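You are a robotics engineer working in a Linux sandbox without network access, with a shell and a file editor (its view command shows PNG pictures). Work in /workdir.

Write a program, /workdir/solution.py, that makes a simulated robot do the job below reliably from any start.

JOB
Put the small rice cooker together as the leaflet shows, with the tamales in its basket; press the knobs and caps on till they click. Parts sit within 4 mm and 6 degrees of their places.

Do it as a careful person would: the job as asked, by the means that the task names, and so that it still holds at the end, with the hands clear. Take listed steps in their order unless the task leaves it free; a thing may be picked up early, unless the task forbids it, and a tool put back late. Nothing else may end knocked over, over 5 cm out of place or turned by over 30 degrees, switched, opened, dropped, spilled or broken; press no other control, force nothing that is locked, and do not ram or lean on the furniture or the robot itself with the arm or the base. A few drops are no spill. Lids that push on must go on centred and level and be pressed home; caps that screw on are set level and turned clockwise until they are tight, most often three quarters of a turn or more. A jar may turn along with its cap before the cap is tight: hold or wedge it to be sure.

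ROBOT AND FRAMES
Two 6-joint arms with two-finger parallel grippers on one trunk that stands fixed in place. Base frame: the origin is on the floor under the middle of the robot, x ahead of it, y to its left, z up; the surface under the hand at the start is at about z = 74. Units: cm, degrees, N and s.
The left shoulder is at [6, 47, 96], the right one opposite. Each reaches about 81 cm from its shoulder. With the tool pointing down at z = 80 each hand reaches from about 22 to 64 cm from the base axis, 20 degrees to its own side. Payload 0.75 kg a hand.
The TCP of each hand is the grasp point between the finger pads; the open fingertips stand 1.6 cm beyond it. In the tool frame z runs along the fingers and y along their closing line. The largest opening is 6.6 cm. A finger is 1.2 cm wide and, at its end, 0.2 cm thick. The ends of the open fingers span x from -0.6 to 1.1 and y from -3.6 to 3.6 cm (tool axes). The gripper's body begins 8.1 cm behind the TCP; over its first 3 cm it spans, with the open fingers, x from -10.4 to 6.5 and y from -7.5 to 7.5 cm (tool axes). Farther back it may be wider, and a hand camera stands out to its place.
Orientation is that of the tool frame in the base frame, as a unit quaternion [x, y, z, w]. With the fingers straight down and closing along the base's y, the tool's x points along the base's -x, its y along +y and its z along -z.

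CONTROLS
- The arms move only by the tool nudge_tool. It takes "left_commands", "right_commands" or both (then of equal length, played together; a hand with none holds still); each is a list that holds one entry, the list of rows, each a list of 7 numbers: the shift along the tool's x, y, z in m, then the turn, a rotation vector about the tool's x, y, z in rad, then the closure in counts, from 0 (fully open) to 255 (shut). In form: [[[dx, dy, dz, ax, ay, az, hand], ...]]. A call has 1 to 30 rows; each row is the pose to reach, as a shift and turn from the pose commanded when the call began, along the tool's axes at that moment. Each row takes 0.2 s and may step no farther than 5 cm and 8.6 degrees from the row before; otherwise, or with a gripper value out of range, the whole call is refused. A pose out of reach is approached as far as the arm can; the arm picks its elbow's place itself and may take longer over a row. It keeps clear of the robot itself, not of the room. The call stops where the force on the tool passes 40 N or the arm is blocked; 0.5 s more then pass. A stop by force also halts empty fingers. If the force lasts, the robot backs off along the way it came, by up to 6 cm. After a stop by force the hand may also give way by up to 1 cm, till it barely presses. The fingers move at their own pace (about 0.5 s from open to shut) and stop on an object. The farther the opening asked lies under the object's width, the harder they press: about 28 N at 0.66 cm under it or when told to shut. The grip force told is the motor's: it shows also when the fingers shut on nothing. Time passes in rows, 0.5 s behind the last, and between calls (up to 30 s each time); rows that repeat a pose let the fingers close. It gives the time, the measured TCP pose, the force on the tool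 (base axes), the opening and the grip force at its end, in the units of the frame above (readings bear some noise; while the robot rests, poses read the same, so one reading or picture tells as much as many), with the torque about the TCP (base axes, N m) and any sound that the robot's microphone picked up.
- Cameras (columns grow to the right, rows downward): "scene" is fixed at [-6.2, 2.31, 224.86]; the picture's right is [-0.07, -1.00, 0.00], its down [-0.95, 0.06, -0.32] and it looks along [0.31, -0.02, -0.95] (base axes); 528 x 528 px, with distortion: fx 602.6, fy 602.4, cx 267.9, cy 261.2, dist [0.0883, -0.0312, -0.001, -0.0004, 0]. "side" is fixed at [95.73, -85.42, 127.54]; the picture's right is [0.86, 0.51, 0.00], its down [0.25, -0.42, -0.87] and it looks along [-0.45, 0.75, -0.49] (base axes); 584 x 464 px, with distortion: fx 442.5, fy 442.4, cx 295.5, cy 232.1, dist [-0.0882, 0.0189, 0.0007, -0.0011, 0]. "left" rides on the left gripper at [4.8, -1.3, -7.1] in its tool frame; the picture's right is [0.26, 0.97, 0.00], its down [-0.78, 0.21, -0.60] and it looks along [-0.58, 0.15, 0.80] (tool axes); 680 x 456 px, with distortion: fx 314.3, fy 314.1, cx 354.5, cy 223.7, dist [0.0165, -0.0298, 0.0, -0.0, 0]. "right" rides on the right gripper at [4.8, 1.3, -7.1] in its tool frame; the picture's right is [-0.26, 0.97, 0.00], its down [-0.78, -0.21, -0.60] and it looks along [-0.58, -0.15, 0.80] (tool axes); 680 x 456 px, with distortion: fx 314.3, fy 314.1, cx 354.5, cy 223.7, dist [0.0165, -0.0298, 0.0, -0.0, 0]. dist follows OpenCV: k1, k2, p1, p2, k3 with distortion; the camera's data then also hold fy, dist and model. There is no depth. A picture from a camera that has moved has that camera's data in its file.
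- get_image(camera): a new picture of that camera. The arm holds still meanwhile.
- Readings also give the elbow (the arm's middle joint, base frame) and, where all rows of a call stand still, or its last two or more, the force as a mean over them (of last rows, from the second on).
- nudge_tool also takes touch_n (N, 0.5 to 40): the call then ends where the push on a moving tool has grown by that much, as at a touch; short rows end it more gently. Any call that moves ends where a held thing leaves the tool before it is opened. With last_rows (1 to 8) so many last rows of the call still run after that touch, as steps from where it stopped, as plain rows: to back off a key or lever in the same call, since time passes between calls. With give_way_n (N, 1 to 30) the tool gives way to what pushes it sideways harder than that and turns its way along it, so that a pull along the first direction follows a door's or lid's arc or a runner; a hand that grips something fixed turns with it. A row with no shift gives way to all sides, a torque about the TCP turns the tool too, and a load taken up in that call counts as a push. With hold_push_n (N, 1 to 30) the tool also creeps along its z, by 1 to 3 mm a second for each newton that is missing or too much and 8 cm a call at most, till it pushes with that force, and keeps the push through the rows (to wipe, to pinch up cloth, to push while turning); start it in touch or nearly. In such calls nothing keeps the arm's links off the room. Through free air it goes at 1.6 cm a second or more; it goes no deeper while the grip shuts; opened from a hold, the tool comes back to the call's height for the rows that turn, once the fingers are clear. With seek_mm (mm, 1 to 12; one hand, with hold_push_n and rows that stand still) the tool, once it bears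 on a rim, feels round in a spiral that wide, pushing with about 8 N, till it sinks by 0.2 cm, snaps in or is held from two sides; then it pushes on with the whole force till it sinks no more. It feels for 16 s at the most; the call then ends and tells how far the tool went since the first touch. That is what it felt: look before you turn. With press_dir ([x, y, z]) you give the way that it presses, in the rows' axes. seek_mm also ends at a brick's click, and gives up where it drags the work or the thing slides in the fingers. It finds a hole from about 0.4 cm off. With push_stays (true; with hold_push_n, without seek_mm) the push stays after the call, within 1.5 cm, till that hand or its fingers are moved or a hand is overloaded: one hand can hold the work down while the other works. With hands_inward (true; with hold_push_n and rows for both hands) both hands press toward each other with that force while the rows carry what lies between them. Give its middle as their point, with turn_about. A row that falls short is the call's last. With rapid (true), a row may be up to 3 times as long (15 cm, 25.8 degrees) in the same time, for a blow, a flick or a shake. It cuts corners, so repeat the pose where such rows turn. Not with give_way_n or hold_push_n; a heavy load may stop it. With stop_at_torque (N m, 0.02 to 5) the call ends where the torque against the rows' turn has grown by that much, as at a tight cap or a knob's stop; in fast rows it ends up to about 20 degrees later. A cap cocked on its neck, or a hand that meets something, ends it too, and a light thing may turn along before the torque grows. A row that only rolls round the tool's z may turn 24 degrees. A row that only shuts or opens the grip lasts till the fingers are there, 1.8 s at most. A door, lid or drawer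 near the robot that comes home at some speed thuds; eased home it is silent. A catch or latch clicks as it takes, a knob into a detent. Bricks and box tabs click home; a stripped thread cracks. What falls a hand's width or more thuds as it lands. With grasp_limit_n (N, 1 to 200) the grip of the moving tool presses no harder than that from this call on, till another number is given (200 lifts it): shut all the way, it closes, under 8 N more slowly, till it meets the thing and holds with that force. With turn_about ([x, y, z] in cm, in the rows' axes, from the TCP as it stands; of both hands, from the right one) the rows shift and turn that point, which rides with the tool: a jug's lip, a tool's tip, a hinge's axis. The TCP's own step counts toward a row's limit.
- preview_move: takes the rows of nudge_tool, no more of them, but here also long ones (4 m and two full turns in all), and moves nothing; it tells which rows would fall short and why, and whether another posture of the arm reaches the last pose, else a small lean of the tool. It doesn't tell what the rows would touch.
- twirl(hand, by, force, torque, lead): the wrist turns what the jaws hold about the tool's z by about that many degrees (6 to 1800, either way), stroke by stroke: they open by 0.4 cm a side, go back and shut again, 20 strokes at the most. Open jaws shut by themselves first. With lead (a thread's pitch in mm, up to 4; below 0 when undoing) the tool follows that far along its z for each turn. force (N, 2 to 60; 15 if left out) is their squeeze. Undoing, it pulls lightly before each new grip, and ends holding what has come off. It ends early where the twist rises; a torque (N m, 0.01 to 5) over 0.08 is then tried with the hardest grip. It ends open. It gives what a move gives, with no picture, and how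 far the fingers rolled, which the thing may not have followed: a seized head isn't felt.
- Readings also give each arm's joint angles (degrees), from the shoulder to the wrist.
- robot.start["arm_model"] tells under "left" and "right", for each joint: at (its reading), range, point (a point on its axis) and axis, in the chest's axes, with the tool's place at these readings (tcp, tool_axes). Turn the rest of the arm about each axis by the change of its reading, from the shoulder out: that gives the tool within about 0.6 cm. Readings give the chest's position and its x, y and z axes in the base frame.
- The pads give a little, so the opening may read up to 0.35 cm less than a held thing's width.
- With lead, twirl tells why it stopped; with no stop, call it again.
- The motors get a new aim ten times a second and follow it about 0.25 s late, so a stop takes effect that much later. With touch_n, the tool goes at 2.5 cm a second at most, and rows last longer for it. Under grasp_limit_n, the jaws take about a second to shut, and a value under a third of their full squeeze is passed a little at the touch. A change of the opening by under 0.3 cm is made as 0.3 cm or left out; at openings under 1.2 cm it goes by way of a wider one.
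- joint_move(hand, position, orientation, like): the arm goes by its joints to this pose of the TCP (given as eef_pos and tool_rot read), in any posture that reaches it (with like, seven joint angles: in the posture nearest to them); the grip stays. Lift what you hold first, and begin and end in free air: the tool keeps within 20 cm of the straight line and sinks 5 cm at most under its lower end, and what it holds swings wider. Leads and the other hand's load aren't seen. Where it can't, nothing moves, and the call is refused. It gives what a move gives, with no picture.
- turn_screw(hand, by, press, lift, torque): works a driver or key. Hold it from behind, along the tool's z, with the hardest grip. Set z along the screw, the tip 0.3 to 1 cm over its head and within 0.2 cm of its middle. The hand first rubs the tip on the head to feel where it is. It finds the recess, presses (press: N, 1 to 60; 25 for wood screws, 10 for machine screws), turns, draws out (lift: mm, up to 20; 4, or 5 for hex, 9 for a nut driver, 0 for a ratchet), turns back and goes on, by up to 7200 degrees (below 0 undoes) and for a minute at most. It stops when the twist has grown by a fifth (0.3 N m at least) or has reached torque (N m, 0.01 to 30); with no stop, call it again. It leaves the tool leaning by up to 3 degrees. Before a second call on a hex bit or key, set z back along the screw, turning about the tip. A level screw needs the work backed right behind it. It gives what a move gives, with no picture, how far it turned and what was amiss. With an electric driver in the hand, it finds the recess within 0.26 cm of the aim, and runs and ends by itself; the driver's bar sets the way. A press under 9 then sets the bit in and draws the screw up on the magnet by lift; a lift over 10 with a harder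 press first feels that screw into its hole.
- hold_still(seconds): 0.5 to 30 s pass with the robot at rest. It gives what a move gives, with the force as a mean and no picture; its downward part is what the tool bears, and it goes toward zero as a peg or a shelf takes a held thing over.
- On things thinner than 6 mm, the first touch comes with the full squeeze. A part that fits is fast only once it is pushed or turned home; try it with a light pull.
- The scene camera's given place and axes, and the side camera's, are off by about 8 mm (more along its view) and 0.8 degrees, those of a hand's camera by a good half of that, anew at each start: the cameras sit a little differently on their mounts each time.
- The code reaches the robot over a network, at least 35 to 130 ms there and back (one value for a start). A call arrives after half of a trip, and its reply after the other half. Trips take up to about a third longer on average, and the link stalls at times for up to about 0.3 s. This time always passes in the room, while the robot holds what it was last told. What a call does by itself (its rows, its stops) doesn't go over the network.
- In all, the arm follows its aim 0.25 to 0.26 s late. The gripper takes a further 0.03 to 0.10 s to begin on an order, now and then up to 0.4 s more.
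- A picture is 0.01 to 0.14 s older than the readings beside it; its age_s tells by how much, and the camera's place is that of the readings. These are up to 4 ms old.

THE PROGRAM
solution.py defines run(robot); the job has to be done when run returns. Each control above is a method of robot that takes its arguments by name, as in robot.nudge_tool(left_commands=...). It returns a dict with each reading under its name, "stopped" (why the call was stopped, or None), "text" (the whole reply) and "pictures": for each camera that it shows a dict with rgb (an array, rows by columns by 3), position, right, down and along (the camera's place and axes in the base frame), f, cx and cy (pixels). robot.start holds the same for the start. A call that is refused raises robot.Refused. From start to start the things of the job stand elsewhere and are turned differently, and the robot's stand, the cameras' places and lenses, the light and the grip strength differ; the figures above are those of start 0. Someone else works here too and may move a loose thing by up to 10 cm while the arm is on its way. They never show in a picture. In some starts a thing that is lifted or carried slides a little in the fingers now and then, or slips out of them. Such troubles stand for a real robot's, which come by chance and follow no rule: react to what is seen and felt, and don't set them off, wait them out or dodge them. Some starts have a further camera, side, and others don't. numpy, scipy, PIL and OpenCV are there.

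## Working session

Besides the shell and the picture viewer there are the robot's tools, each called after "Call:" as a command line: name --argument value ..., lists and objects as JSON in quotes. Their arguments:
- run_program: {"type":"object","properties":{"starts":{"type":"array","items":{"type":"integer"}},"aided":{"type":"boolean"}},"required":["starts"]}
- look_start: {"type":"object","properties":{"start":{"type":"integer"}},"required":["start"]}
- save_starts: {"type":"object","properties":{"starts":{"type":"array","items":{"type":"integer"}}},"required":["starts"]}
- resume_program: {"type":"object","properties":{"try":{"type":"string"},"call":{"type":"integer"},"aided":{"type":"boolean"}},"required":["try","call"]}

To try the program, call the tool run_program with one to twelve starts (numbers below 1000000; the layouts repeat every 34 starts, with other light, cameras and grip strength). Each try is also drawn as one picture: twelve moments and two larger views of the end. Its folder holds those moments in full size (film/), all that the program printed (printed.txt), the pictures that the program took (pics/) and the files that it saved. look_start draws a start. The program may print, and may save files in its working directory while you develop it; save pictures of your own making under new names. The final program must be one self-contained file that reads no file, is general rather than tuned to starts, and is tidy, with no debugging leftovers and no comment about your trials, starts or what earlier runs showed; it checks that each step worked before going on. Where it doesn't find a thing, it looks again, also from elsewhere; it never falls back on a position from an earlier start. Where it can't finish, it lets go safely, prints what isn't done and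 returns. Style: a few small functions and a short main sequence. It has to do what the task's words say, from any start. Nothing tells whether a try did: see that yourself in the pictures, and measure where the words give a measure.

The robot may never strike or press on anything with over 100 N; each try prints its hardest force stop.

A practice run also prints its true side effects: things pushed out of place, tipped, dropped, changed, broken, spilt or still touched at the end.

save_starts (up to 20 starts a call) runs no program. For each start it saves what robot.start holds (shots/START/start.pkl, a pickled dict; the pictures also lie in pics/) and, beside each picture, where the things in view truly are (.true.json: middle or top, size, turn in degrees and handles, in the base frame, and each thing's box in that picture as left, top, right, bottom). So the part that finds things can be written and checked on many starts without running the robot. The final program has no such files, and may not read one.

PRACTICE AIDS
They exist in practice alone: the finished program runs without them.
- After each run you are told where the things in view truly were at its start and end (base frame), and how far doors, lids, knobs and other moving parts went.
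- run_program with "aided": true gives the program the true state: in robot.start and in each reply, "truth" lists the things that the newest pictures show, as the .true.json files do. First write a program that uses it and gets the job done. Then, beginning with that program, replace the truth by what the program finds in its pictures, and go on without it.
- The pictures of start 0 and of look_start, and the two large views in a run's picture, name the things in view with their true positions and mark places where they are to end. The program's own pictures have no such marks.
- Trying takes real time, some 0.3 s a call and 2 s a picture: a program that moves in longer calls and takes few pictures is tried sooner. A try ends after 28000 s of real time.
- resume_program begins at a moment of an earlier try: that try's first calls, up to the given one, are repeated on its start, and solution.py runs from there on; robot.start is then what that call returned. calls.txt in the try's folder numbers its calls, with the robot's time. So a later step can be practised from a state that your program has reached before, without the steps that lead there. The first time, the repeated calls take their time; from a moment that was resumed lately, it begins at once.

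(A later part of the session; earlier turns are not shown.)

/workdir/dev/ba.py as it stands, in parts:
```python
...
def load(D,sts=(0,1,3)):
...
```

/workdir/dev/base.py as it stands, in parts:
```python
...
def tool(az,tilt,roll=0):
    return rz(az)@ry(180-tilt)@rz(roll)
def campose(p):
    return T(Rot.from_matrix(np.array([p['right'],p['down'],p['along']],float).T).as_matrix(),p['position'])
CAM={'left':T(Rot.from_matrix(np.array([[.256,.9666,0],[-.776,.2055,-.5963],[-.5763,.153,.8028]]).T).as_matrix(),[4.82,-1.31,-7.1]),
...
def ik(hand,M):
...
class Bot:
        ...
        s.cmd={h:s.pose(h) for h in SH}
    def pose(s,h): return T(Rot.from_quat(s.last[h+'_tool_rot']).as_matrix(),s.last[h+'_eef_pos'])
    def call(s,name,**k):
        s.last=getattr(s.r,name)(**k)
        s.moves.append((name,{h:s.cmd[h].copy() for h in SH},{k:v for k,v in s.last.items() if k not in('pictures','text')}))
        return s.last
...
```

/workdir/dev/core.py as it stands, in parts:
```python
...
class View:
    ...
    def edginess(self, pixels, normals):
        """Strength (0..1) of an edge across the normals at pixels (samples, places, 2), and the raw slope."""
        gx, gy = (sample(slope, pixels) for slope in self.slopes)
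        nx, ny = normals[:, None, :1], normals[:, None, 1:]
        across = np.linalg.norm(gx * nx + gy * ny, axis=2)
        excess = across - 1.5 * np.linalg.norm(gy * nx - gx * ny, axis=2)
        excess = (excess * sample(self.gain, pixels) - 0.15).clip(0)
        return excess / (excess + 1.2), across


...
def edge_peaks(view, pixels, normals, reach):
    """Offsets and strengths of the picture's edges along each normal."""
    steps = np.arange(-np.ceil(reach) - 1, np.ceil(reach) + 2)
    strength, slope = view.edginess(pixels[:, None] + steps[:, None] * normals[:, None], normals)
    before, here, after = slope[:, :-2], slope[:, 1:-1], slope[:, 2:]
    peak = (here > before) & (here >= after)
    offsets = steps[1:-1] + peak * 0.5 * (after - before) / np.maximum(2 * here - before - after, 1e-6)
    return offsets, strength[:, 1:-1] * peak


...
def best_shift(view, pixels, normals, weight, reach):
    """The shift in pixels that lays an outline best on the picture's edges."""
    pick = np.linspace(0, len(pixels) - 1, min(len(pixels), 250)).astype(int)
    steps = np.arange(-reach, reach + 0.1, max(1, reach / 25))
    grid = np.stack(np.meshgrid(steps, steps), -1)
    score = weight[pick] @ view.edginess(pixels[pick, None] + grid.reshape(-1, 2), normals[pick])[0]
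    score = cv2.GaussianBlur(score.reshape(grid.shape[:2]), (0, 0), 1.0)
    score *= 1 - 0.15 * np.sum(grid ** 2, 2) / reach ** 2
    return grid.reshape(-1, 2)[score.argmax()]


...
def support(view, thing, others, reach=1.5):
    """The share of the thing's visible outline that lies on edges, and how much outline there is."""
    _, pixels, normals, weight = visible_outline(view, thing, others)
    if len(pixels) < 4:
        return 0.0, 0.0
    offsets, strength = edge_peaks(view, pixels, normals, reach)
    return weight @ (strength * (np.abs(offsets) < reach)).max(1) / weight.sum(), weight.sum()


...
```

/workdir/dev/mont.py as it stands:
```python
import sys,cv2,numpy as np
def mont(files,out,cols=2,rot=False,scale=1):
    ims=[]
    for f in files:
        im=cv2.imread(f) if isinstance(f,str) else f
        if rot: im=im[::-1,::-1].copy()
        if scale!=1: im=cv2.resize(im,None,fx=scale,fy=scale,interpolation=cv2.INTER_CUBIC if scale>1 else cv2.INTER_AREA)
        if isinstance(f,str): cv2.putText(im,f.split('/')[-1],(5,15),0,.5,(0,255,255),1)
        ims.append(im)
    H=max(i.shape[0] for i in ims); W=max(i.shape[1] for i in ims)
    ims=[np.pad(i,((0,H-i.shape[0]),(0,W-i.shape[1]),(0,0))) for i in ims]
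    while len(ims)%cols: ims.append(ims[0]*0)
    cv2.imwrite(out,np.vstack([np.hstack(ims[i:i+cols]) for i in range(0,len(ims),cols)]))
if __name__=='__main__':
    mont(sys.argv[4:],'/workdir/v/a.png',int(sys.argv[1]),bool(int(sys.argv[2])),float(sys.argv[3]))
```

View /workdir/v/a.png

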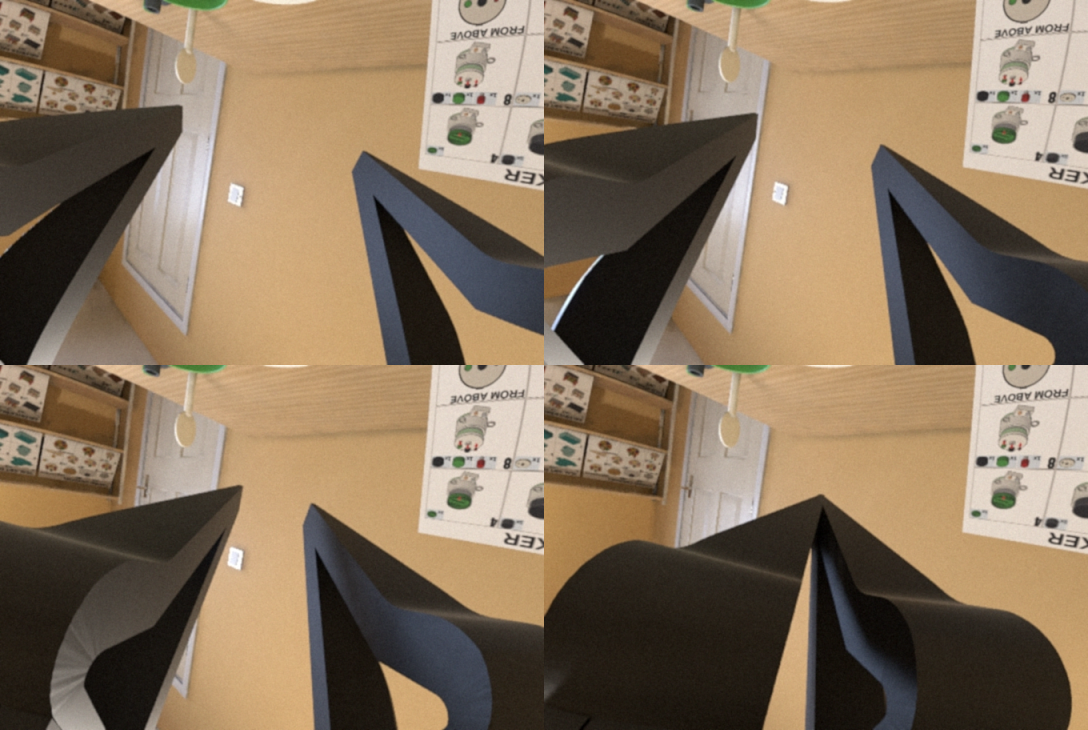

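```bash
mkdir -p /workdir/src; cd /workdir/src
cat > a_geometry.py <<'E'
"""Assembles the small rice cooker. Units are cm, degrees and N; poses are 4 x 4 matrices."""
import itertools

import cv2
import numpy as np
from scipy.optimize import linear_sum_assignment
from scipy.spatial.transform import Rotation

# ---------------------------------------------------------------- geometry

EX, EY, EZ = np.eye(3)
TABLE = 74.0


class Trouble(Exception):
    """A step did not work out."""


def unit(v):
    return v / np.maximum(np.linalg.norm(v, axis=-1, keepdims=True), 1e-9)


def frame(position=(0, 0, 0), rotation=np.eye(3)):
    pose = np.zeros(np.broadcast_shapes(np.shape(position)[:-1], np.shape(rotation)[:-2]) + (4, 4))
    pose[..., :3, :3], pose[..., :3, 3], pose[..., 3, 3] = rotation, position, 1
    return pose


def inv(pose):
    return np.linalg.inv(pose)


def apply(pose, points):
    """The points in the pose's parent frame; a stack of poses gives a stack of results."""
    origin = pose[:3, 3] if pose.ndim == 2 else pose[..., None, :3, 3]
    return np.asarray(points, float) @ np.swapaxes(pose[..., :3, :3], -1, -2) + origin


def turn(axis, degrees):
    """Rotation matrices about a unit axis."""
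    a = np.radians(degrees)[..., None, None]
    cross = np.cross(np.eye(3), axis)
    return np.eye(3) + np.sin(a) * cross + (1 - np.cos(a)) * (cross @ cross)


def upright(position, yaw=0.0):
    return frame(position, turn(EZ, yaw))


def angle(a, b):
    return np.degrees(np.arccos(np.clip(np.sum(unit(a) * unit(b), -1), -1, 1)))


def heading(v):
    return np.degrees(np.arctan2(v[..., 1], v[..., 0]))


def wrap(degrees, period=360):
    return (degrees + period / 2) % period - period / 2


def shifted(pose, by):
    return frame(pose[..., :3, 3] + by, pose[..., :3, :3])


def twisted(pose, twist):
    """The pose after a shift and a turn (rad) about its own origin, both in its parent's axes."""
    return frame(pose[:3, 3] + twist[:3], Rotation.from_rotvec(twist[3:]).as_matrix() @ pose[:3, :3])


def twist_between(a, b):
    return np.r_[b[:3, 3] - a[:3, 3], Rotation.from_matrix(b[:3, :3] @ a[:3, :3].T).as_rotvec()]


def spread(position, degrees):
    """Standard deviations of a twist, from numbers or triples."""
    return np.r_[np.broadcast_to(position, 3), np.radians(np.broadcast_to(degrees, 3))]
E
cat > b_shapes.py <<'E'
# ---------------------------------------------------------------- shapes

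class Shape:
    """A union of tubes and boxes, with samples along the edges that a camera can see."""

    def __init__(self):
        self.tubes, self.boxes, self.edges = [], [], np.zeros((0, 12))

    def edge(self, points, tangents, normals, rounding, swing=45, crease=0.5):
        """Edge samples: the surface normal swings by +-swing about `normals`, round `points`."""
        columns = np.broadcast_arrays(points, tangents, normals, [rounding, np.radians(swing), crease])
        self.edges = np.vstack([self.edges, np.hstack(columns)])
        return self

    def line(self, a, b, count, normal, rounding=0.0, swing=0, crease=1):
        return self.edge(np.linspace(a, b, count + 2)[1:-1], unit(np.subtract(b, a)), normal, rounding, swing, crease)

    def rim(self, radius, z, out, up, rounding=0.08, at=(0, 0), crease=0.5):
        radial = turn(EZ, np.arange(0, 360, 12 if radius < 3 else 4)) @ EX
        points = radial * (radius - out * rounding) + [*at, z - up * rounding]
        return self.edge(points, np.cross(EZ, radial), unit(out * radial + up * EZ), rounding,
                         45 if out and up else 90, crease)

    def tube(self, radius, z0, z1, bore=0, at=(0, 0), rounding=0.08, rims=True):
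        self.tubes.append((*at, z0, z1, radius, bore, 0.06 + 0.3 * rounding))
        self.line((*at, z0), (*at, z1), int(np.clip(3 * (z1 - z0), 1, 14)), EX, radius, 180, 0)
        if rims:
            self.rim(radius, z0, 1, -1, rounding, at).rim(radius, z1, 1, 1, rounding, at)
        if rims and bore:
            self.rim(bore, z1, -1, 1, rounding, at)
        return self

    def box(self, centre, half, rounding):
        self.boxes.append((*centre, *half, 0.06 + 0.45 * rounding))
        core = np.array(half) - rounding
        for i, along in enumerate(np.eye(3)):
            u, v = np.roll(along, 1), np.roll(along, 2)
            for side in (u + v, u - v, v - u, -u - v):
                self.line(centre + (side - along) * core, centre + (side + along) * core, 14 if half[i] > 3 else 5,
                          unit(side), rounding, 45, 0.3 * (rounding < 0.5))
        return self

    def outline(self, eye):
        """Points, tangents, outward normals and weights of the edges that face the eye."""
        p, t, m = self.edges[:, :3], self.edges[:, 3:6], self.edges[:, 6:9]
        rounding, swing, crease = self.edges[:, 9:].T
        sight = eye - p
        sight -= np.sum(sight * t, 1)[:, None] * t
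        sine = np.minimum(rounding / (np.linalg.norm(sight, axis=1) + 1e-6), 1)[:, None]
        sight = unit(sight)
        aside = np.sqrt(1 - sine ** 2) * np.cross(t, sight)
        normals = np.array([sine * sight + aside, sine * sight - aside, m])
        weight = 1.0 * (np.sum(normals * m, 2) >= np.cos(swing))
        weight[2] = crease * (np.sum(sight * m, 1) > np.sin(swing))
        k, i = np.nonzero(weight)
        return p[i] + rounding[i, None] * normals[k, i], t[i], normals[k, i], weight[k, i]

    def hides(self, points, eye):
        """Which of the points this shape hides from the eye."""
        ray = eye - points
        ray[np.abs(ray) < 1e-9] = 1e-9
        hidden = np.zeros(len(points), bool)
        for x, y, z0, z1, radius, bore, slack in self.tubes:
            span = np.sort((np.array([[z0 + slack], [z1 - slack]]) - points[:, 2]) / ray[:, 2], 0).clip(0, 1)
            start, way = points[:, :2] - (x, y), ray[:, :2]
            nearest = np.clip(-np.sum(start * way, 1) / np.sum(way * way, 1), *span)
            r = np.linalg.norm(start + np.array([nearest, *span])[..., None] * way, axis=2)
            hidden |= (span[1] > span[0]) & (r[0] < radius - slack) & (r[1:].max(0) > bore + slack * (bore > 0))
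        for box in np.array(self.boxes):
            half = box[3:6] - box[6]
            span = np.sort([(box[:3] - half - points) / ray, (box[:3] + half - points) / ray], 0)
            hidden |= span[0].max(1).clip(0) < span[1].min(1).clip(None, 1)
        return hidden

    def distance(self, points):
        """Signed distance of the points from the shape; narrow bores count as filled."""
        best = np.full(len(points), np.inf)
        gaps = [np.abs(points - box[:3]) - box[3:6] for box in np.array(self.boxes)]
        for x, y, z0, z1, radius, bore, _ in self.tubes:
            r = np.hypot(points[:, 0] - x, points[:, 1] - y)
            across = np.maximum(r - radius, bore - r) if bore > 3 else r - radius
            gaps.append(np.c_[across, np.maximum(z0 - points[:, 2], points[:, 2] - z1)])
        for gap in gaps:
            best = np.minimum(best, np.linalg.norm(gap.clip(0), axis=1) + gap.max(1).clip(None, 0))
        return best


def body_shape():
    """Origin under the axis; x to the right as seen from the console, y to the back."""
    shape = Shape().tube(9.2, 1.7, 11.5, 7.72, rims=False).tube(8.87, 0, 3.3, rims=False)
    shape.rim(9.2, 11.5, 1, 1, 0.02, crease=0.2).rim(7.72, 11.5, -1, 1, 0.05, crease=0).rim(7.72, 11.27, 1, 1, 0.01)
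    shape.rim(9.2, 1.7, 1, -1, 0.3).rim(8.87, 0, 1, -1, 0.05).box((0, -10.5, 2.02), (5.0, 4.5, 2.02), 0.6)
    for x in (-2.6, 2.6):
        shape.tube(0.4, 4.0, 4.9, at=(x, -12.9), rounding=0.05)
    return shape.tube(2.37, 7.3, 8.4, 1.87, (-9.3, -8.4), 0.06).tube(2.07, 7.3, 8.4, 1.57, (9.3, -8.4), 0.06)


def pot_shape():
    return Shape().tube(7.5, 0, 9.4, 7.3, rims=False).rim(7.5, 0, 1, -1, 0.2).rim(7.4, 9.4, 0, 1, 0.1)


def basket_shape():
    shape = Shape().tube(8.37, 0.74, 5.0, 8.12, rims=False).tube(8.2, 0.6, 1.0, rims=False)
    shape.rim(8.37, 0.74, 1, -1).rim(8.245, 5.0, 0, 1, 0.125)
    for y, half in ((2.13, 4.3), (-2.13, 4.3), (6.4, 3.0), (-6.4, 3.0)):
        shape.line((-half, y, 1.36), (half, y, 1.36), 14, EZ, 0.1, 90, 0)
    return shape


def outer_lid_shape():
    shape = Shape().tube(8.95, 0, 2.4, rounding=0.15).tube(1.7, 2.4, 4.0, 0.9)
    return shape.tube(1.0, 2.4, 3.6, 0.57, (5.5, 0)).rim(0.5, 2.4, -1, 1, 0.02, (-5.5, 0), 1)


def paddle_shape():
    return Shape().tube(0.9, 0, 10.5)


def finger_edges(opening):
    """The sharp edges of both fingers in the tool frame."""
    shape, tip, heel = Shape(), (0.88, 0, 1.64), (-0.12, 0, 1.64)
    for side in (1, -1):
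        for a, b, count in ((tip, heel, 6), (heel, (-2.12, 0.55, -4), 20), ((0.88, 0.2, 1.64), (1.72, 1.97, -2.5), 20)):
            a, b = (np.add(p, opening / 2 * EY) * [1, side, 1] for p in (a, b))
            shape.line(a, b, count, unit([4.8, 0, -7.1] - a))
    return shape


def finger_hulls(opening):
    """Corner points of the convex pieces of both fingers in the tool frame."""
    blade = [(x, y, 1.64) for x in (-0.12, 0.88) for y in (0, 0.2)]
    blade += [(1.95, 0.5, -3.6), (1.9, 2.35, -3.3), (-2.55, 0.65, -5.2), (-2.55, 2.5, -5.2)]
    knuckle = [(x, y, z) for y in (0.55, 2.5) for x, z in ((1.9, -3.4), (2.4, -4.2), (2.45, -5), (1.9, -5.6), (-2.5, -5.2))]
    return [np.add(piece, opening / 2 * EY) * [1, side, 1] for side in (1, -1) for piece in (blade, knuckle)]


SHAPES = {
    "body": body_shape(), "pot": pot_shape(), "basket": basket_shape(), "outer lid": outer_lid_shape(),
    "inner lid": Shape().tube(8.42, 0.72, 0.98, rounding=0.05).tube(0.8, 1.0, 4.2).tube(0.53, 4.2, 5.2),
    "drip cup": Shape().tube(2.29, 3.18, 4.8, 1.65).tube(1.68, 0, 3.18),
    "paddle holder": Shape().tube(1.99, 4.45, 6.1, 1.13).tube(1.42, 0, 4.45),
    "float valve": Shape().tube(0.79, 1.22, 2.7).tube(0.4, 0, 1.22, rounding=0.04),
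    "lid knob": Shape().tube(1.9, 0, 1.79).rim(1.05, 2.2, 1, 1, 0.02),
    "vent cap": Shape().tube(1.45, 0, 1.7, rounding=0.12),
    "timer knob": Shape().tube(1.35, 0, 1.8, rounding=0.12),
    "button cap": Shape().tube(1.05, 0, 1.6, rounding=0.12),
    "tamale": Shape().box((0, 0, 1.1), (3.95, 1.35, 1.1), 0.74),
    "paddle": paddle_shape(),
}
E
cat > c_vision.py <<'E'
# ---------------------------------------------------------------- pictures

GAMMA = 2.2


def sample(image, pixels):
    flat = np.float32(pixels).reshape(len(pixels), -1, 2)
    values = cv2.remap(image, flat, None, cv2.INTER_LINEAR, borderMode=cv2.BORDER_REPLICATE)
    return values.reshape(pixels.shape[:-1] + image.shape[2:])


def camera_pose(picture):
    axes = np.array([picture["right"], picture["down"], picture["along"]], float).T
    return frame(picture["position"], Rotation.from_matrix(axes).as_matrix())


class View:
    """One picture, with the camera that took it."""

    def __init__(self, picture, camera):
        self.rgb, self.camera, self.pose = picture["rgb"], camera, camera.pose
        self.focal = np.array([picture["f"], picture.get("fy", picture["f"])])
        self.centre = np.array([picture["cx"], picture["cy"]])
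        self.dist = np.array(picture.get("dist", np.zeros(5)), float)
        self.free = np.ones(self.rgb.shape[:2], np.uint8)
        self.layers = [self.slopes(0.7, 1), self.slopes(2.5, 2.5)]

    def slopes(self, blur, boost):
        """Slopes in linear light, and the gain that evens them out between dark and bright places."""
        tone = cv2.GaussianBlur(np.float32(self.rgb / 255) ** GAMMA, (0, 0), blur)
        level = cv2.blur(tone.mean(2), (3, 3)) ** (1 / GAMMA) + 0.02
        gain = boost * 40 / (level + 0.2) / (GAMMA * level ** (GAMMA - 1))
        return [cv2.Sobel(tone, cv2.CV_32F, *order, scale=1 / 8) for order in ((1, 0), (0, 1))] + [gain]

    def cover(self, hulls, margin):
        """Takes the convex hulls of these point sets out of the picture."""
        covered = np.zeros_like(self.free)
        for points in hulls:
            cv2.fillConvexPoly(covered, cv2.convexHull(np.int32(self.project(points).clip(-3000, 3000))), 1)
        self.free = 1 - cv2.dilate(covered, np.ones((2 * margin + 1,) * 2, np.uint8))

    def project(self, points):
        local = (points - self.pose[:3, 3]) @ self.pose[:3, :3]
        xy = local[..., :2] / np.maximum(local[..., 2:], 0.05)
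        x, y = xy[..., :1], xy[..., 1:]
        k1, k2, p1, p2, k3 = self.dist
        r2 = np.minimum(x * x + y * y, 2.2)
        xy = xy * (1 + r2 * (k1 + r2 * (k2 + r2 * k3)) + 2 * p1 * y + 2 * p2 * x) + r2 * [p2, p1]
        return xy * self.focal + self.centre

    def shows(self, pixels):
        size = np.array(self.free.shape[::-1])
        cell = np.clip(pixels, 0, size - 1).astype(int)
        return np.all((pixels > 2) & (pixels < size - 3), -1) & (self.free[cell[..., 1], cell[..., 0]] > 0)

    def edginess(self, pixels, normals, coarse=False):
        """Strength (0..1) of an edge across the normals at pixels (samples, places, 2), and the raw slope."""
        gx, gy, gain = (sample(layer, pixels) for layer in self.layers[int(coarse)])
        nx, ny = normals[:, None, :1], normals[:, None, 1:]
        across = np.linalg.norm(gx * nx + gy * ny, axis=2)
        excess = ((across - 1.5 * np.linalg.norm(gy * nx - gx * ny, axis=2)) * gain - 0.15).clip(0)
        return excess / (excess + 1.2), across

    def outline(self, thing, others):
        """Points, pixels, outward pixel normals and weights of the thing's visible edges."""
        eye, pose = self.pose[:3, 3], thing.pose
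        points, tangents, normals, weight = thing.shape.outline(apply(inv(pose), eye))
        points, ahead, outward = (apply(pose, points + 0.02 * d) for d in (0, tangents, normals))
        pixels = self.project(points)
        keep = self.shows(pixels)
        for other in [thing] + [other for other in others if other is not thing]:
            if keep.any():
                local = inv(other.pose)
                keep[keep] = ~other.shape.hides(apply(local, points[keep]), apply(local, eye))
        points, pixels = points[keep], pixels[keep]
        across = unit(self.project(ahead[keep]) - pixels)[:, ::-1] * [1, -1]
        across *= np.where(np.sum(across * (self.project(outward[keep]) - pixels), 1) < 0, -1, 1)[:, None]
        return points, pixels, across, weight[keep]

    def peaks(self, pixels, normals, reach):
        """Offsets and strengths of the picture's edges along each normal."""
        steps = np.arange(-np.ceil(reach) - 1, np.ceil(reach) + 2)
        strength, slope = self.edginess(pixels[:, None] + steps[:, None] * normals[:, None], normals)
        before, here, after = slope[:, :-2], slope[:, 1:-1], slope[:, 2:]
        peak = (here > before) & (here >= after)
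        offsets = steps[1:-1] + peak * 0.5 * (after - before) / np.maximum(2 * here - before - after, 1e-6)
        return offsets, strength[:, 1:-1] * peak

    def support(self, thing, others, reach=1.5):
        """The share of the thing's visible outline that lies on edges, and how much outline there is."""
        _, pixels, normals, weight = self.outline(thing, others)
        if len(pixels) < 4:
            return 0.0, 0.0
        offsets, strength = self.peaks(pixels, normals, reach)
        return weight @ (strength * (np.abs(offsets) < reach)).max(1) / weight.sum(), weight.sum()

    def best_shift(self, pixels, normals, weight, reach):
        """The shift in pixels that lays an outline best on the picture's edges."""
        pick = np.linspace(0, len(pixels) - 1, min(len(pixels), 200)).astype(int)
        steps = np.linspace(-reach, reach, 51)
        shifts = np.stack(np.meshgrid(steps, steps), -1).reshape(-1, 2)
        places = pixels[pick, None] + shifts
        strength = np.where(self.shows(places), self.edginess(places, normals[pick], reach > 25)[0], 0.15)
        score = cv2.GaussianBlur((weight[pick] @ strength).reshape(51, 51), (0, 0), 1.0).ravel()
        return shifts[np.argmax(score * (1 - 0.15 * np.sum(shifts ** 2, 1) / reach ** 2))]
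E
cat > d_belief.py <<'E'
# ---------------------------------------------------------------- what is where, and how surely

class Node:
    """A pose relative to a parent node, or to the base frame."""

    def __init__(self, local, parent=None):
        self.local, self.parent = local, parent

    @property
    def pose(self):
        return self.parent.pose @ self.local if self.parent else self.local

    def motions(self):
        """The twists, in the parent's axes, that go with the node's six unknowns."""
        return np.eye(6)

    def correct(self, step):
        self.local = twisted(self.local, step)


class Thing(Node):
    def __init__(self, name, local, parent=None, shape=None):
        super().__init__(local, parent)
        self.name, self.shape = name, shape or SHAPES[name]


class Belief:
    """A Kalman filter over nodes, fed by fitting outlines to the edges in pictures."""

    def __init__(self):
        self.slots, self.cov = {}, np.zeros((0, 0))

    def doubt(self, node, deviations, keep=0.0):
        """Makes the node as uncertain as told; `keep` is the share of the old error that stays."""
        if node not in self.slots:
            self.slots[node] = slice(len(self.cov), len(self.cov) + 6)
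            self.cov = np.pad(self.cov, (0, 6))
        slot = self.slots[node]
        self.cov[slot] *= keep
        self.cov[:, slot] *= keep
        self.cov[slot, slot] += np.diag(np.square(deviations))
        return node

    def save(self):
        return self.cov.copy(), [(node, dict(vars(node))) for node in self.slots]

    def restore(self, saved):
        self.cov = saved[0].copy()
        for node, state in saved[1]:
            vars(node).update(state)

    def correct(self, step):
        for node, slot in self.slots.items():
            node.correct(step[slot])

    def jacobian(self, node):
        """How the node twists about the base frame's origin for each unknown."""
        result = np.zeros((6, len(self.cov)))
        while node:
            if node in self.slots:
                own = np.kron(np.eye(2), node.parent.pose[:3, :3] if node.parent else np.eye(3)) @ node.motions()
                own[:3] += np.cross(node.pose[:3, 3], own[3:].T).T
                result[:, self.slots[node]] = own
            node = node.parent
        return result

    def pixel_jacobian(self, view, thing, points, normals):
        """How far the thing's points move along the pixel normals for each unknown."""
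        pixels = view.project(points)
        slope = np.stack([np.sum((view.project(points + 0.01 * d) - pixels) * normals, 1) for d in np.eye(3)], 1) / 0.01
        return np.hstack([slope, np.cross(points, slope)]) @ (self.jacobian(thing) - self.jacobian(view.camera))

    def update(self, jacobian, residual, deviations):
        spreads = jacobian @ self.cov @ jacobian.T + np.diag(np.square(deviations))
        gain = np.linalg.solve(spreads, jacobian @ self.cov).T
        self.correct(gain @ residual)
        self.cov = self.cov - gain @ spreads @ gain.T

    def follow(self, views):
        for view in views:
            if view.camera in self.slots:
                view.pose = view.camera.pose

    def lock(self, view, thing, others):
        """Looks for the thing as widely as it is uncertain, and moves the belief there."""
        self.follow([view])
        points, pixels, normals, weight = view.outline(thing, others)
        if len(points) > 15:
            jacobian = self.pixel_jacobian(view, thing, np.tile(points.mean(0), (2, 1)), np.eye(2))
            reach = min(3 * np.linalg.eigvalsh(jacobian @ self.cov @ jacobian.T).max() ** 0.5, 110)
            if reach > 6:
                self.update(jacobian, view.best_shift(pixels, normals, weight, reach), [1 + 0.04 * reach] * 2)
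                self.follow([view])

    def fit(self, views, things, others, reaches=(6, 3, 2)):
        """Lays the things' outlines on the edges that lie within reach (pixels) of them."""
        prior = information = np.linalg.inv(self.cov)
        moved = np.zeros(len(prior))
        for reach in reaches:
            self.follow(views)
            rows = []
            for view, thing in itertools.product(views, things):
                points, pixels, normals, weight = view.outline(thing, others)
                if len(points) > 3:
                    rows.append((self.pixel_jacobian(view, thing, points, normals), weight / (1 + weight.sum() / 100),
                                 *view.peaks(pixels, normals, reach)))
            if not rows:
                break
            jacobian, weight, offsets, strength = (np.concatenate(column) for column in zip(*rows))
            step = np.zeros(len(prior))
            for width in reach * np.array([0.5, 0.45, 0.4, 0.35, 0.3, 0.27]):
                likely = strength * np.exp(-0.5 * ((offsets - (jacobian @ step)[:, None]) / width) ** 2)
                total = likely.sum(1) + 1e-9
                trust = weight * total / (total + 0.15) / (2 * width ** 2 + 2)
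                information = (jacobian.T * trust) @ jacobian + prior
                pull = jacobian.T @ (trust * (likely * offsets).sum(1) / total) - prior @ moved
                step = np.linalg.solve(information, pull)
            self.correct(step)
            moved += step
        self.cov = np.linalg.inv(information)
        self.follow(views)
E
cat > e_arm.py <<'E'
# ---------------------------------------------------------------- arms

UPPER_ARM, FOREARM, HAND = 30.59, 30.0, 20.0
JOINT_AXES = (EZ, EY, EY, EZ, EY, EZ)
JOINT_RANGE = np.array([[-170, -85, 14, -168, 14, -168], [170, 78, 160, 168, 120, 168]])
WIDEST = 6.59


def links(q):
    """The frames of the six joints and of the tool, relative to the shoulder, for stacks of joint angles."""
    frames = [np.eye(4)]
    for i, (axis, length) in enumerate(zip(JOINT_AXES, (0, 0, UPPER_ARM, FOREARM, 0, 0))):
        frames.append(frames[-1] @ frame(length * EZ, turn(axis, q[..., i])))
    return frames[1:] + [frames[-1] @ frame(HAND * EZ)]


def joint_angles(tool):
    """The elbow-up joint angles for stacks of tool poses relative to the shoulder; NaN beyond reach."""
    wrist = tool[..., :3, 3] - HAND * tool[..., :3, 2]
    span = np.linalg.norm(wrist, axis=-1)
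    span = np.where((span < UPPER_ARM + FOREARM) & (span > 5), span, np.nan)
    lift = np.degrees(np.arccos((UPPER_ARM ** 2 + span ** 2 - FOREARM ** 2) / (2 * UPPER_ARM * span)))
    elbow = np.degrees(np.arccos((span ** 2 - UPPER_ARM ** 2 - FOREARM ** 2) / (2 * UPPER_ARM * FOREARM)))
    waist, shoulder = heading(wrist), angle(wrist, EZ) - lift
    hand = turn(EY, -shoulder - elbow) @ turn(EZ, -waist) @ tool[..., :3, :3]
    return np.stack([waist, shoulder, elbow, heading(hand[..., 2]), angle(hand[..., 2], EZ),
                     heading(hand[..., 2, :] * [-1, 1, 1])], -1)


def pointing(azimuth, tilt, roll=0.0):
    """A tool rotation whose fingers lean from straight down toward the azimuth, the camera beneath them."""
    return turn(EZ, azimuth) @ turn(EY, np.subtract(180, tilt)) @ turn(EZ, roll)


def lead(q, drift):
    """How far the command has to lead each joint against its sag, and its friction in the way it drifts."""
    out = UPPER_ARM * np.sin(np.radians(q[1])) + FOREARM * np.sin(np.radians(q[1] + q[2]))
    sag = np.array([0, 0.044 * out - 0.7, 0.45, 0, 0.3, 0])
    friction = np.array([0.14, 0.023 * out, 0.35, 0.25, 0.25, 0.2])
    return friction * drift - sag


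class Joints(Node):
    """The way from shoulder to tool; its unknowns are the offsets of the joints' readings."""

    def __init__(self, parent):
        self.parent, self.read, self.offsets = parent, np.zeros(6), np.zeros(6)

    @property
    def local(self):
        return links(self.read + self.offsets)[-1]

    def motions(self):
        *joints, tool = links(self.read + self.offsets)
        axes = [joint[:3, :3] @ axis for joint, axis in zip(joints, JOINT_AXES)]
        return np.array([np.r_[np.cross(a, tool[:3, 3] - joint[:3, 3]), a] for joint, a in zip(joints, axes)]).T

    def correct(self, step):
        self.offsets = self.offsets + np.degrees(step)


class Arm:
    """One arm with its hand and camera. Poses are true ones; joint angles are as the motors read them."""

    def __init__(self, robot, belief, name):
        self.robot, self.belief, self.name, self.side = robot, belief, name, 1 if name == "left" else -1
        self.shoulder = frame(np.add(robot.start["chest position"], (6, 47 * self.side, 0)))
        self.base = belief.doubt(Node(self.shoulder), spread(0.6, (0.2, 0.2, 0.01)))
        self.joints = belief.doubt(Joints(self.base), np.radians([1.2, 1.2, 1.5, 3, 3, 3]))
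        self.tool = belief.doubt(Node(np.eye(4), self.joints), spread(0.1, 0.25))
        self.drift, self.grip, self.held, self.reply = np.zeros(6), 0, None, robot.start
        self.joints.read = joint_angles(inv(self.shoulder) @ self.read_pose())
        mount = inv(self.read_pose()) @ camera_pose(robot.start["pictures"][name])
        self.camera = belief.doubt(Node(mount, self.tool), spread(0.3, 0.3))

    def reading(self, what):
        return self.reply[f"{self.name}_{what}"]

    def read_pose(self):
        return frame(self.reading("eef_pos"), Rotation.from_quat(self.reading("tool_rot")).as_matrix())

    @property
    def q(self):
        return self.joints.read

    def stand(self, q):
        """Takes note of new joint angles; the small error that the arm's model leaves fades as it moves."""
        keep = np.exp(-np.abs(q - self.q) @ [1, 1, 1, 0.4, 0.4, 0.3] / 60)
        self.joints.read = q
        self.tool.local = twisted(np.eye(4), keep * twist_between(np.eye(4), self.tool.local))
        self.belief.doubt(self.tool, spread(0.1, 0.25) * np.sqrt(1.01 - keep ** 2), keep)

    def solve(self, poses):
        return joint_angles(inv(self.base.pose) @ poses @ inv(self.tool.local)) - self.joints.offsets

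    def pose_at(self, q):
        return self.base.pose @ links(q + self.joints.offsets)[-1] @ self.tool.local

    def send(self, poses, **options):
        """One call through command poses that are given relative to the present command."""
        rows = [[*(pose[:3, 3] / 100), *Rotation.from_matrix(pose[:3, :3]).as_rotvec(), self.grip] for pose in poses]
        self.reply = self.robot.nudge_tool(**{f"{self.name}_commands": [np.array(rows, float).tolist()]}, **options)
        q = joint_angles(inv(self.shoulder) @ self.read_pose())
        if not np.isnan(q).any():
            self.stand(q)
        return self.reply["stopped"]

    def follow(self, path, pace=1.0, **options):
        """Goes through the joint angles of the path, leading each joint by its friction. Tells why it stopped."""
        commands = [self.q + lead(self.q, self.drift)]
        for before, q in zip([self.q, *path], path):
            self.drift = np.clip(self.drift + (q - before) / 0.04, -1, 1)
            commands.append(q + lead(q, self.drift))
        poses = links(evenly(np.array(commands), pace))[-1]
        for first in range(0, len(poses) - 1, 29):
            part = inv(poses[first]) @ poses[first + 1:first + 30]
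            if self.send([*part, part[-1]], **options):
                return self.reply["stopped"]

    def line(self, goal, start=None):
        """The joint angles along a straight way to a pose."""
        start = self.tool.pose if start is None else start
        twist = twist_between(start, goal)
        count = int(np.linalg.norm(twist * [1, 1, 1, 15, 15, 15]) / 1.0) + 1
        return self.solve(np.array([twisted(start, twist * (i + 1) / count) for i in range(count)]))

    def set_fingers(self, opening, **options):
        self.grip = float(np.clip(255 * (1 - opening / WIDEST), 0, 255))
        self.send([np.eye(4)] * 4, **options)

    def picture(self):
        return self.robot.get_image(camera=self.name)["pictures"][self.name]

    def view(self, picture, opening):
        """The picture as a view with the fingers taken out, after fitting the camera's mount to them."""
        view, fingers = View(picture, self.camera), Thing("fingers", np.eye(4), self.tool, finger_edges(opening))
        self.belief.lock(view, fingers, [])
        self.belief.fit([view], [fingers], [])
        view.cover([apply(self.tool.pose, hull) for hull in finger_hulls(opening)], 5)
        return view


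def evenly(path, pace):
    """Joint angles along the path, a row apart, with a soft start and end."""
    path = np.concatenate([np.linspace(a, b, 6, endpoint=False) for a, b in zip(path, path[1:])] + [path[-1:]])
    poses = links(path)[-1]
    shift = np.linalg.norm(np.diff(poses[:, :3, 3], axis=0), axis=1)
    swing = Rotation.from_matrix((inv(poses[:-1]) @ poses[1:])[:, :3, :3]).magnitude()
    way = np.r_[0, np.cumsum(np.maximum(shift / 4.0, np.degrees(swing) / 7.5) / pace + 1e-9)]
    speed = np.convolve(np.ones(int(way[-1]) + 1), np.ones(1 if way[-1] < 1 else 3))
    marks = np.r_[0, np.cumsum(speed)] / speed.sum() * way[-1]
    return np.stack([np.interp(marks, way, joint) for joint in path.T], 1)
E
cd ..; cat > build.py <<'E'
"""build.py [extra dev files...] -> solution.py ; with -m writes dev/sol.py (module for offline use)"""
import sys,glob
args=sys.argv[1:]; out='/workdir/solution.py'
if args and args[0]=='-m': out='/workdir/dev/sol.py'; args=args[1:]
files=sorted(glob.glob('/workdir/src/*.py'))+['/workdir/dev/'+a for a in args]
open(out,'w').write('\n\n'.join(open(f).read().rstrip('\n')+'\n' for f in files))
E
cat > dev/rec.py <<'E'
import pickle, time, traceback
np.set_printoptions(precision=2,suppress=True,linewidth=200)
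class Rec:
    def __init__(s,robot):
        s.r=robot; s.start=robot.start; s.Refused=robot.Refused; s.log=[('start',{},robot.start,None)]; s.tag=None
    def __getattr__(s,name):
        def f(**k):
            o=getattr(s.r,name)(**k); s.log.append((name,k,dict(o),s.tag)); return o
        return f
    def save(s):
        for n,k,o,t in s.log:
            if n!='start' and o.get('pictures'):
                o['pictures']={c:{**p,'rgb':cv2.imencode('.png',p['rgb'])[1]} for c,p in o['pictures'].items()}
        pickle.dump(s.log,open('log.pkl','wb'))
def load_log(path):
    log=pickle.load(open(path,'rb'))
    for n,k,o,t in log:
        if n!='start' and o.get('pictures'):
            for p in o['pictures'].values(): p['rgb']=cv2.imdecode(p['rgb'],1)
    return log
E
cat > dev/ex2.py <<'E'
TOUR=[(30,22,102,-45,10),(38,8,103,-10,15),(45,22,104,-85,15),(28,40,101,0,0),(50,42,102,-40,0),(36,48,101,-80,10)]
def spot(arm,x,y,z,az,tilt,roll=0): return joint_angles(inv(arm.shoulder)@frame((x,y*arm.side,z),pointing(az*arm.side,tilt,roll*arm.side)))
def run(robot):
    r=Rec(robot); b=Belief(); arms=[Arm(r,b,n) for n in('left','right')]
    def go(a,*p):
        q=spot(a,*p); r.tag=('go',a.name,q,a.drift.copy()); s=a.follow([q])
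        if s or np.abs(a.q-q).max()>1.2: print(a.name,p,s,a.q-q)
    try:
        for a in arms:
            go(a,28,25,106,-45,0); go(a,7,19,104,-88,0)
        r.tag='parked'; r.get_image(camera='scene')
        for a in arms:
            for p in TOUR:
                go(a,*p); r.tag='tour'; a.picture()
            go(a,28,25,106,-45,0); go(a,7,19,104,-88,0)
    except Exception: traceback.print_exc()
    r.save()
E
python build.py -m rec.py ex2.py; cd dev; cat > t1.py <<'E'
from sol import *
import base
class A: pass
a=A(); a.side=1; a.shoulder=frame((6,47,96))
for p in TOUR+[(28,25,106,-45,0),(7,19,104,-88,0)]:
    q=spot(a,*p); print(p,q,base.ik('left',a.shoulder@links(q)[-1])[0]-q, (a.shoulder@links(q)[-1])[:3,3])
qs=np.array([spot(a,*p) for p in TOUR+[(28,25,106,-45,0),(7,19,104,-88,0)]])
for x,y in zip(qs,qs[1:]):
    P=a.shoulder@links(evenly(np.array([x,y]),1))[-1]; print(len(P),P[:,2,3].min().round(1),np.linalg.norm(np.diff(P[:,:3,3],axis=0),axis=1).max().round(1))
E
python t1.py
```

```text
(30, 22, 102, -45, 10) [-46.3    2.96  96.35   0.24  70.69  -1.36] [-0. -0.  0.  0.  0. -0.] [ 30.  22. 102.]
(38, 8, 103, -10, 15) [-54.78  32.97  55.77  10.65  80.64 -45.53] [-0. -0.  0. -0.  0. -0.] [ 38.   8. 103.]
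(45, 22, 104, -85, 15) [-27.24  25.89  64.49 -12.78  81.69  58.74] [-0.  0. -0.  0.  0.  0.] [ 45.  22. 104.]
(28, 40, 101, 0, 0) [-17.65 -12.29 111.67   0.    80.62 -17.65] [ 0. -0. -0. -0.  0.  0.] [ 28.  40. 101.]
(50, 42, 102, -40, 0) [-6.48 27.87 64.12 -0.   88.01 33.52] [-0. -0. -0. -0.  0.  0.] [ 50.  42. 102.]
(36, 48, 101, -80, 10) [  8.55   0.58 100.74 -10.2   78.6   90.57] [-0.  0. -0. -0.  0.  0.] [ 36.  48. 101.]
(28, 25, 106, -45, 0) [-45.     2.09  88.99   0.    88.91  -0.  ] [ 0. -0. -0. -0.  0. -0.] [ 28.  25. 106.]
(7, 19, 104, -88, 0) [-87.95  -3.51  98.36  -0.    85.16   0.05] [ 0. -0.  0. -0.  0. -0.] [  7.  19. 104.]
8 102.0 3.5
14 103.0 1.5
15 101.0 2.2
9 101.0 3.8
9 101.0 2.6
10 101.0 3.7
9 104.0 3.8
```

```bash
cd /workdir; cat > dev/ex3.py <<'E'
def run(robot):
    r=Rec(robot); b=Belief(); L,R=arms=[Arm(r,b,n) for n in('left','right')]
    def go(a,*p):
        q=spot(a,*p); r.tag=('go',a.name,q,a.drift.copy()); s=a.follow([q])
        if s or np.abs(a.q-q).max()>1.2: print(a.name,p,s,a.q-q)
    try:
        go(L,38,20,104,0,0); go(R,38,10,108,-90,30); go(R,38,6,114,-90,72)
        for az in (90,45,0,-45,-90,-135,-180):
            go(L,38,20,104,az,0); r.tag='gripper'; R.picture()
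        go(R,38,10,108,-90,30); go(R,28,25,106,-45,0); go(L,28,25,106,-45,0)
        rng=np.random.default_rng(0)
        for a in arms:
            for k in range(10):
                while 1:
                    q=spot(a,rng.uniform(25,58),rng.uniform(10,45),rng.uniform(100,108),rng.uniform(-90,10),rng.uniform(0,45))
                    if np.all((q>JOINT_RANGE[0]+8)&(q<JOINT_RANGE[1]-8)): break
                for i in range(3):
                    r.tag=('go',a.name,q,a.drift.copy()); a.follow([q]); print(a.name,i,a.q-q,(links(a.q)[-1]-links(q)[-1])[:3,3])
            go(a,28,25,106,-45,0)
    except Exception: traceback.print_exc()
    r.save()
E
python build.py rec.py ex2.py ex3.py
```

```text
(no output)
```

Call:
run_program --starts '[34]' --aided true

```text
start 34: the program ran to its end; ended at 132 s after 82 calls; force stops 0; side effects: none; picture: runs/007_start34/film.png
truly, at the start (base frame, cm): small cooker body middle [49.1, -0.1, 79.7], turned -90.0 degrees; small inner pot middle [55.4, 22.0, 79.1], turned -90.0 degrees; steamer basket middle [60.3, -22.9, 76.9], turned 95.0 degrees; tamale middle [30.8, 21.5, 75.5], turned -170.0 degrees; tamale middle [53.5, 47.6, 75.4], turned 60.0 degrees; tamale middle [42.1, 26.2, 75.5], turned -180.0 degrees; inner lid middle [36.1, -39.0, 77.0], turned 38.0 degrees; outer lid middle [35.6, 39.6, 76.3], turned 6.0 degrees; float valve middle [64.6, 36.8, 75.3], turned -113.0 degrees; drip cup middle [31.8, -23.1, 76.8], turned 86.0 degrees; paddle holder middle [41.4, -22.2, 77.4], turned -91.0 degrees; rice paddle middle [62.3, -42.9, 82.9], turned -174.0 degrees; lid knob middle [52.7, 37.7, 75.5], turned -125.0 degrees; vent cap middle [57.2, -55.7, 74.8], turned 122.0 degrees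; timer knob middle [32.4, 4.4, 74.9], turned 115.0 degrees; button cap middle [60.4, 32.3, 75.2], turned -88.0 degrees
truly, at the end (base frame, cm): small cooker body middle [49.1, -0.1, 79.7], turned -90.0 degrees; small inner pot middle [55.4, 22.0, 79.1], turned -90.0 degrees; steamer basket middle [60.3, -22.9, 76.9], turned 95.0 degrees; tamale middle [30.8, 21.5, 75.5], turned -170.0 degrees; tamale middle [53.5, 47.6, 75.4], turned 60.0 degrees; tamale middle [42.1, 26.2, 75.5], turned -180.0 degrees; inner lid middle [36.1, -39.0, 77.0], turned 38.0 degrees; outer lid middle [35.6, 39.6, 76.3], turned 6.0 degrees; float valve middle [64.6, 36.8, 75.3], turned -113.0 degrees; drip cup middle [31.8, -23.1, 76.8], turned 86.0 degrees; paddle holder middle [41.4, -22.2, 77.4], turned -91.0 degrees; rice paddle middle [62.3, -42.9, 82.9], turned -174.0 degrees; lid knob middle [52.7, 37.7, 75.5], turned -125.0 degrees; vent cap middle [57.2, -55.7, 74.8], turned 122.0 degrees; timer knob middle [32.4, 4.4, 74.9], turned 115.0 degrees; button cap middle [60.4, 32.3, 75.2], turned -88.0 degrees
0.07  0.05 -0.04]
left 1 [-0.26 -0.12  0.11  0.37  0.37 -0.21] [-0.15  0.09  0.01]
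left 2 [ 0.14 -0.06  0.03 -0.57 -0.5   0.32] [ 0.03 -0.17  0.01]
left 0 [-0.17 -0.07 -0.12  0.42 -0.14 -0.06] [ 0.06 -0.04  0.13]
left 1 [ 0.09  0.01  0.24  0.01 -0.   -0.13] [-0.03  0.1  -0.15]
left 2 [-0.03  0.13 -0.56 -0.08  0.67 -0.06] [-0.04 -0.05  0.19]
left 0 [-0.01 -0.28  0.41  0.29 -0.51  0.06] [0.05 0.08 0.  ]
left 1 [-0.01  0.06 -0.21  0.3   0.11 -0.28] [0.05 0.06 0.  ]
left 2 [ 0.04  0.09  0.06 -0.17 -0.03  0.21] [ 0.01 -0.01 -0.1 ]
right 0 [-0.23 -1.05  1.83  0.03 -0.69  0.3 ] [-0.17 -0.31 -0.  ]
right 1 [ 0.18  0.05 -0.09 -0.25 -0.05 -0.1 ] [-0.    0.09 -0.01]
right 2 [-0.1  -0.01  0.48  0.03 -0.12 -0.12] [-0.   -0.09 -0.24]
right 0 [-0.17 -0.15  0.13 -0.19 -0.41 -0.39] [ 0.16 -0.08  0.02]
right 1 [-0.02 -0.01  0.04  0.22  0.17  0.33] [-0.1   0.   -0.02]
right 2 [ 0.   -0.06  0.02  0.16 -0.31 -0.48] [0.03 0.1  0.03]
right 0 [-0.   -0.28  0.44 -0.16  0.11  0.1 ] [-0.14 -0.21 -0.06]
right 1 [ 0.01 -0.01  0.02  0.09 -0.    0.15] [-0.03  0.02 -0.01]
right 2 [-0.02  0.09 -0.04  0.01 -0.25 -0.1 ] [ 0.09  0.07 -0.03]
right 0 [-0.13  0.31 -0.48  0.1   0.39 -0.25] [ 0.06 -0.06 -0.04]
right 1 [ 0.14  0.35 -0.63 -0.45  0.33  0.39] [0.07 0.02 0.  ]
right 2 [-0.02 -0.07 -0.01  0.34 -0.32  0.01] [0.02 0.13 0.08]
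right 0 [-0.12  0.12  0.   -0.32  0.16 -0.22] [-0.01 -0.19 -0.09]
right 1 [ 0.25 -0.03  0.1  -0.11 -0.05  0.45] [-0.04  0.14 -0.03]
right 2 [-0.11 -0.01 -0.07  0.21  0.14 -0.04] [-0.02 -0.02  0.03]
right 0 [ 0.3   0.09  0.08 -0.51  0.12  0.15] [-0.03  0.01 -0.08]
right 1 [-0.23  0.02 -0.15  0.6   0.07 -0.34] [-0.01  0.05  0.03]
right 2 [-0.21  0.   -0.12  0.05 -0.28 -0.19] [ 0.16 -0.03  0.1 ]
right 0 [-0.25 -0.63  0.85  0.23 -0.38 -0.13] [-0.19 -0.23  0.03]
right 1 [ 0.12 -0.11  0.14 -0.45 -0.07  0.11] [-0.02 -0.06  0.03]
right 2 [ 0.05  0.36 -0.44  0.34  0.36 -0.01] [ 0.01  0.17 -0.07]
right 0 [ 0.14 -0.12  0.13 -0.38 -0.29  0.1 ] [ 0.01 -0.01 -0.05]
right 1 [-0.09 -0.11 -0.05 -0.01  0.24  0.13] [-0.07 -0.07  0.1 ]
right 2 [ 0.04  0.04 -0.08  0.11 -0.08  0.02] [0.05 0.06 0.03]
right 0 [-0.02  0.63 -0.53  0.54  0.12 -0.99] [ 0.25  0.08 -0.19]
right 1 [ 0.03 -0.22  0.34 -0.24 -0.16  0.14] [-0.12 -0.01 -0.02]
right 2 [ 0.05 -0.24  0.25  0.57  0.03 -0.2 ] [-0.14  0.12  0.01]
right 0 [-0.2   0.43 -1.22  0.15  0.73 -0.5 ] [ 0.18 -0.1   0.25]
right 1 [ 0.09 -0.19  0.58 -0.37 -0.69  0.64] [ 0.04  0.05 -0.04]
right 2 [-0.02 -0.13  0.1   0.37  0.1  -0.29] [-0.11  0.02 -0.  ]
```

```bash
cd /workdir; python build.py -m rec.py ex2.py; cd dev; cat > t1.py <<'E'
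from sol import *
from mont import mont
log=load_log('../runs/007_start34/log.pkl')
D=[];n=0
for name,k,o,t in log:
    if name=='nudge_tool':
        h=t[1]; s=1 if h=='left' else -1
        M=frame(o[h+'_eef_pos'],Rotation.from_quat(o[h+'_tool_rot']).as_matrix())
        q=joint_angles(inv(frame((6,47*s,96)))@M); j=np.array(o[h+'_joint angles'])[[0,1,3,4,5,6]]
        j=j*[-s,1,1,-s,1,-s]+[0,11.31,-11.31,0,0,0]
        D.append(q-j); n+=1
        if 14<n<24 or n>68: print(h,q-j,j-t[2],o[h+'_contact_force'])
print(np.std(D,0))
ims=[o['pictures']['right']['rgb'][::-1,::-1,::-1].copy()[200:,150:560] for name,k,o,t in log if name=='get_image']
mont(ims,'../v/a.png',3)
E
python t1.py
```

```text
left [ 0.04 -0.14  0.1   0.01  0.04  0.03] [-0.    0.02  0.02 -0.2  -0.03  0.02] [-8.7, 2.2, -2.4]
left [ 0.04 -0.1   0.01 -0.06  0.12  0.03] [-0.    0.12 -0.18  0.1   0.07 -0.08] [-7.0, 3.9, -0.9]
left [-0.02 -0.08  0.1   0.12 -0.06 -0.11] [-0.16  0.24 -0.17  0.49  0.03 -0.32] [7.5, -1.6, 1.3]
left [ 0.04 -0.13  0.21 -0.24 -0.12  0.18] [ 0.14  0.14 -0.17 -0.61  0.03  0.68] [9.4, -2.6, 3.0]
left [-0.03 -0.12  0.11 -0.07 -0.05 -0.04] [ 0.04  0.14 -0.17  0.19  0.23 -0.52] [4.4, 0.4, -1.8]
left [-0.   -0.04 -0.04 -0.1   0.09 -0.07] [-0.18 -0.81  1.13  0.12 -0.7   0.41] [-14.2, 7.6, -7.4]
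left [-0.02 -0.24  0.28  0.01 -0.14 -0.08] [-0.08  0.89 -1.57  0.12  0.8  -0.59] [-10.5, 5.7, -5.2]
left [ 0.06 -0.12  0.1  -0.06  0.02  0.03] [-0.08  0.09 -0.37  0.12  0.1   0.01] [16.5, -9.3, 7.3]
left [ 0.09 -0.1   0.07 -0.07  0.04 -0.  ] [ 0.31  0.53 -0.26  0.39  0.18  0.52] [5.2, -0.6, 3.5]
right [-0.03 -0.13  0.11  0.22 -0.02 -0.09] [-0.    0.72 -0.64  0.34  0.17 -0.93] [9.6, 0.0, 0.6]
right [ 0.02 -0.17  0.18 -0.06 -0.1   0.03] [-0.   -0.08  0.16 -0.16 -0.03  0.07] [10.4, 0.0, 1.4]
right [ 0.04 -0.19  0.19 -0.15 -0.11  0.19] [-0.   -0.08  0.06  0.74  0.17 -0.43] [-8.0, 0.7, -2.1]
right [ 0.03 -0.2   0.2  -0.02 -0.15  0.08] [-0.23  0.6  -1.41  0.17  0.89 -0.58] [-10.6, -10.1, -5.6]
right [ 0.01 -0.22  0.2   0.06 -0.07  0.01] [ 0.07 -0.    0.39 -0.43 -0.61  0.62] [13.3, 10.7, 5.3]
right [ 0.   -0.15  0.12 -0.1   0.02  0.08] [-0.03 -0.   -0.01  0.47  0.09 -0.38] [-11.6, -8.8, -6.6]
right [ 0.05 -0.14  0.11 -0.01  0.02  0.09] [ 0.2   0.59 -0.21 -0.2  -0.27  0.5 ] [6.7, 5.1, 2.2]
[0.04 0.05 0.07 0.08 0.08 0.09]
```

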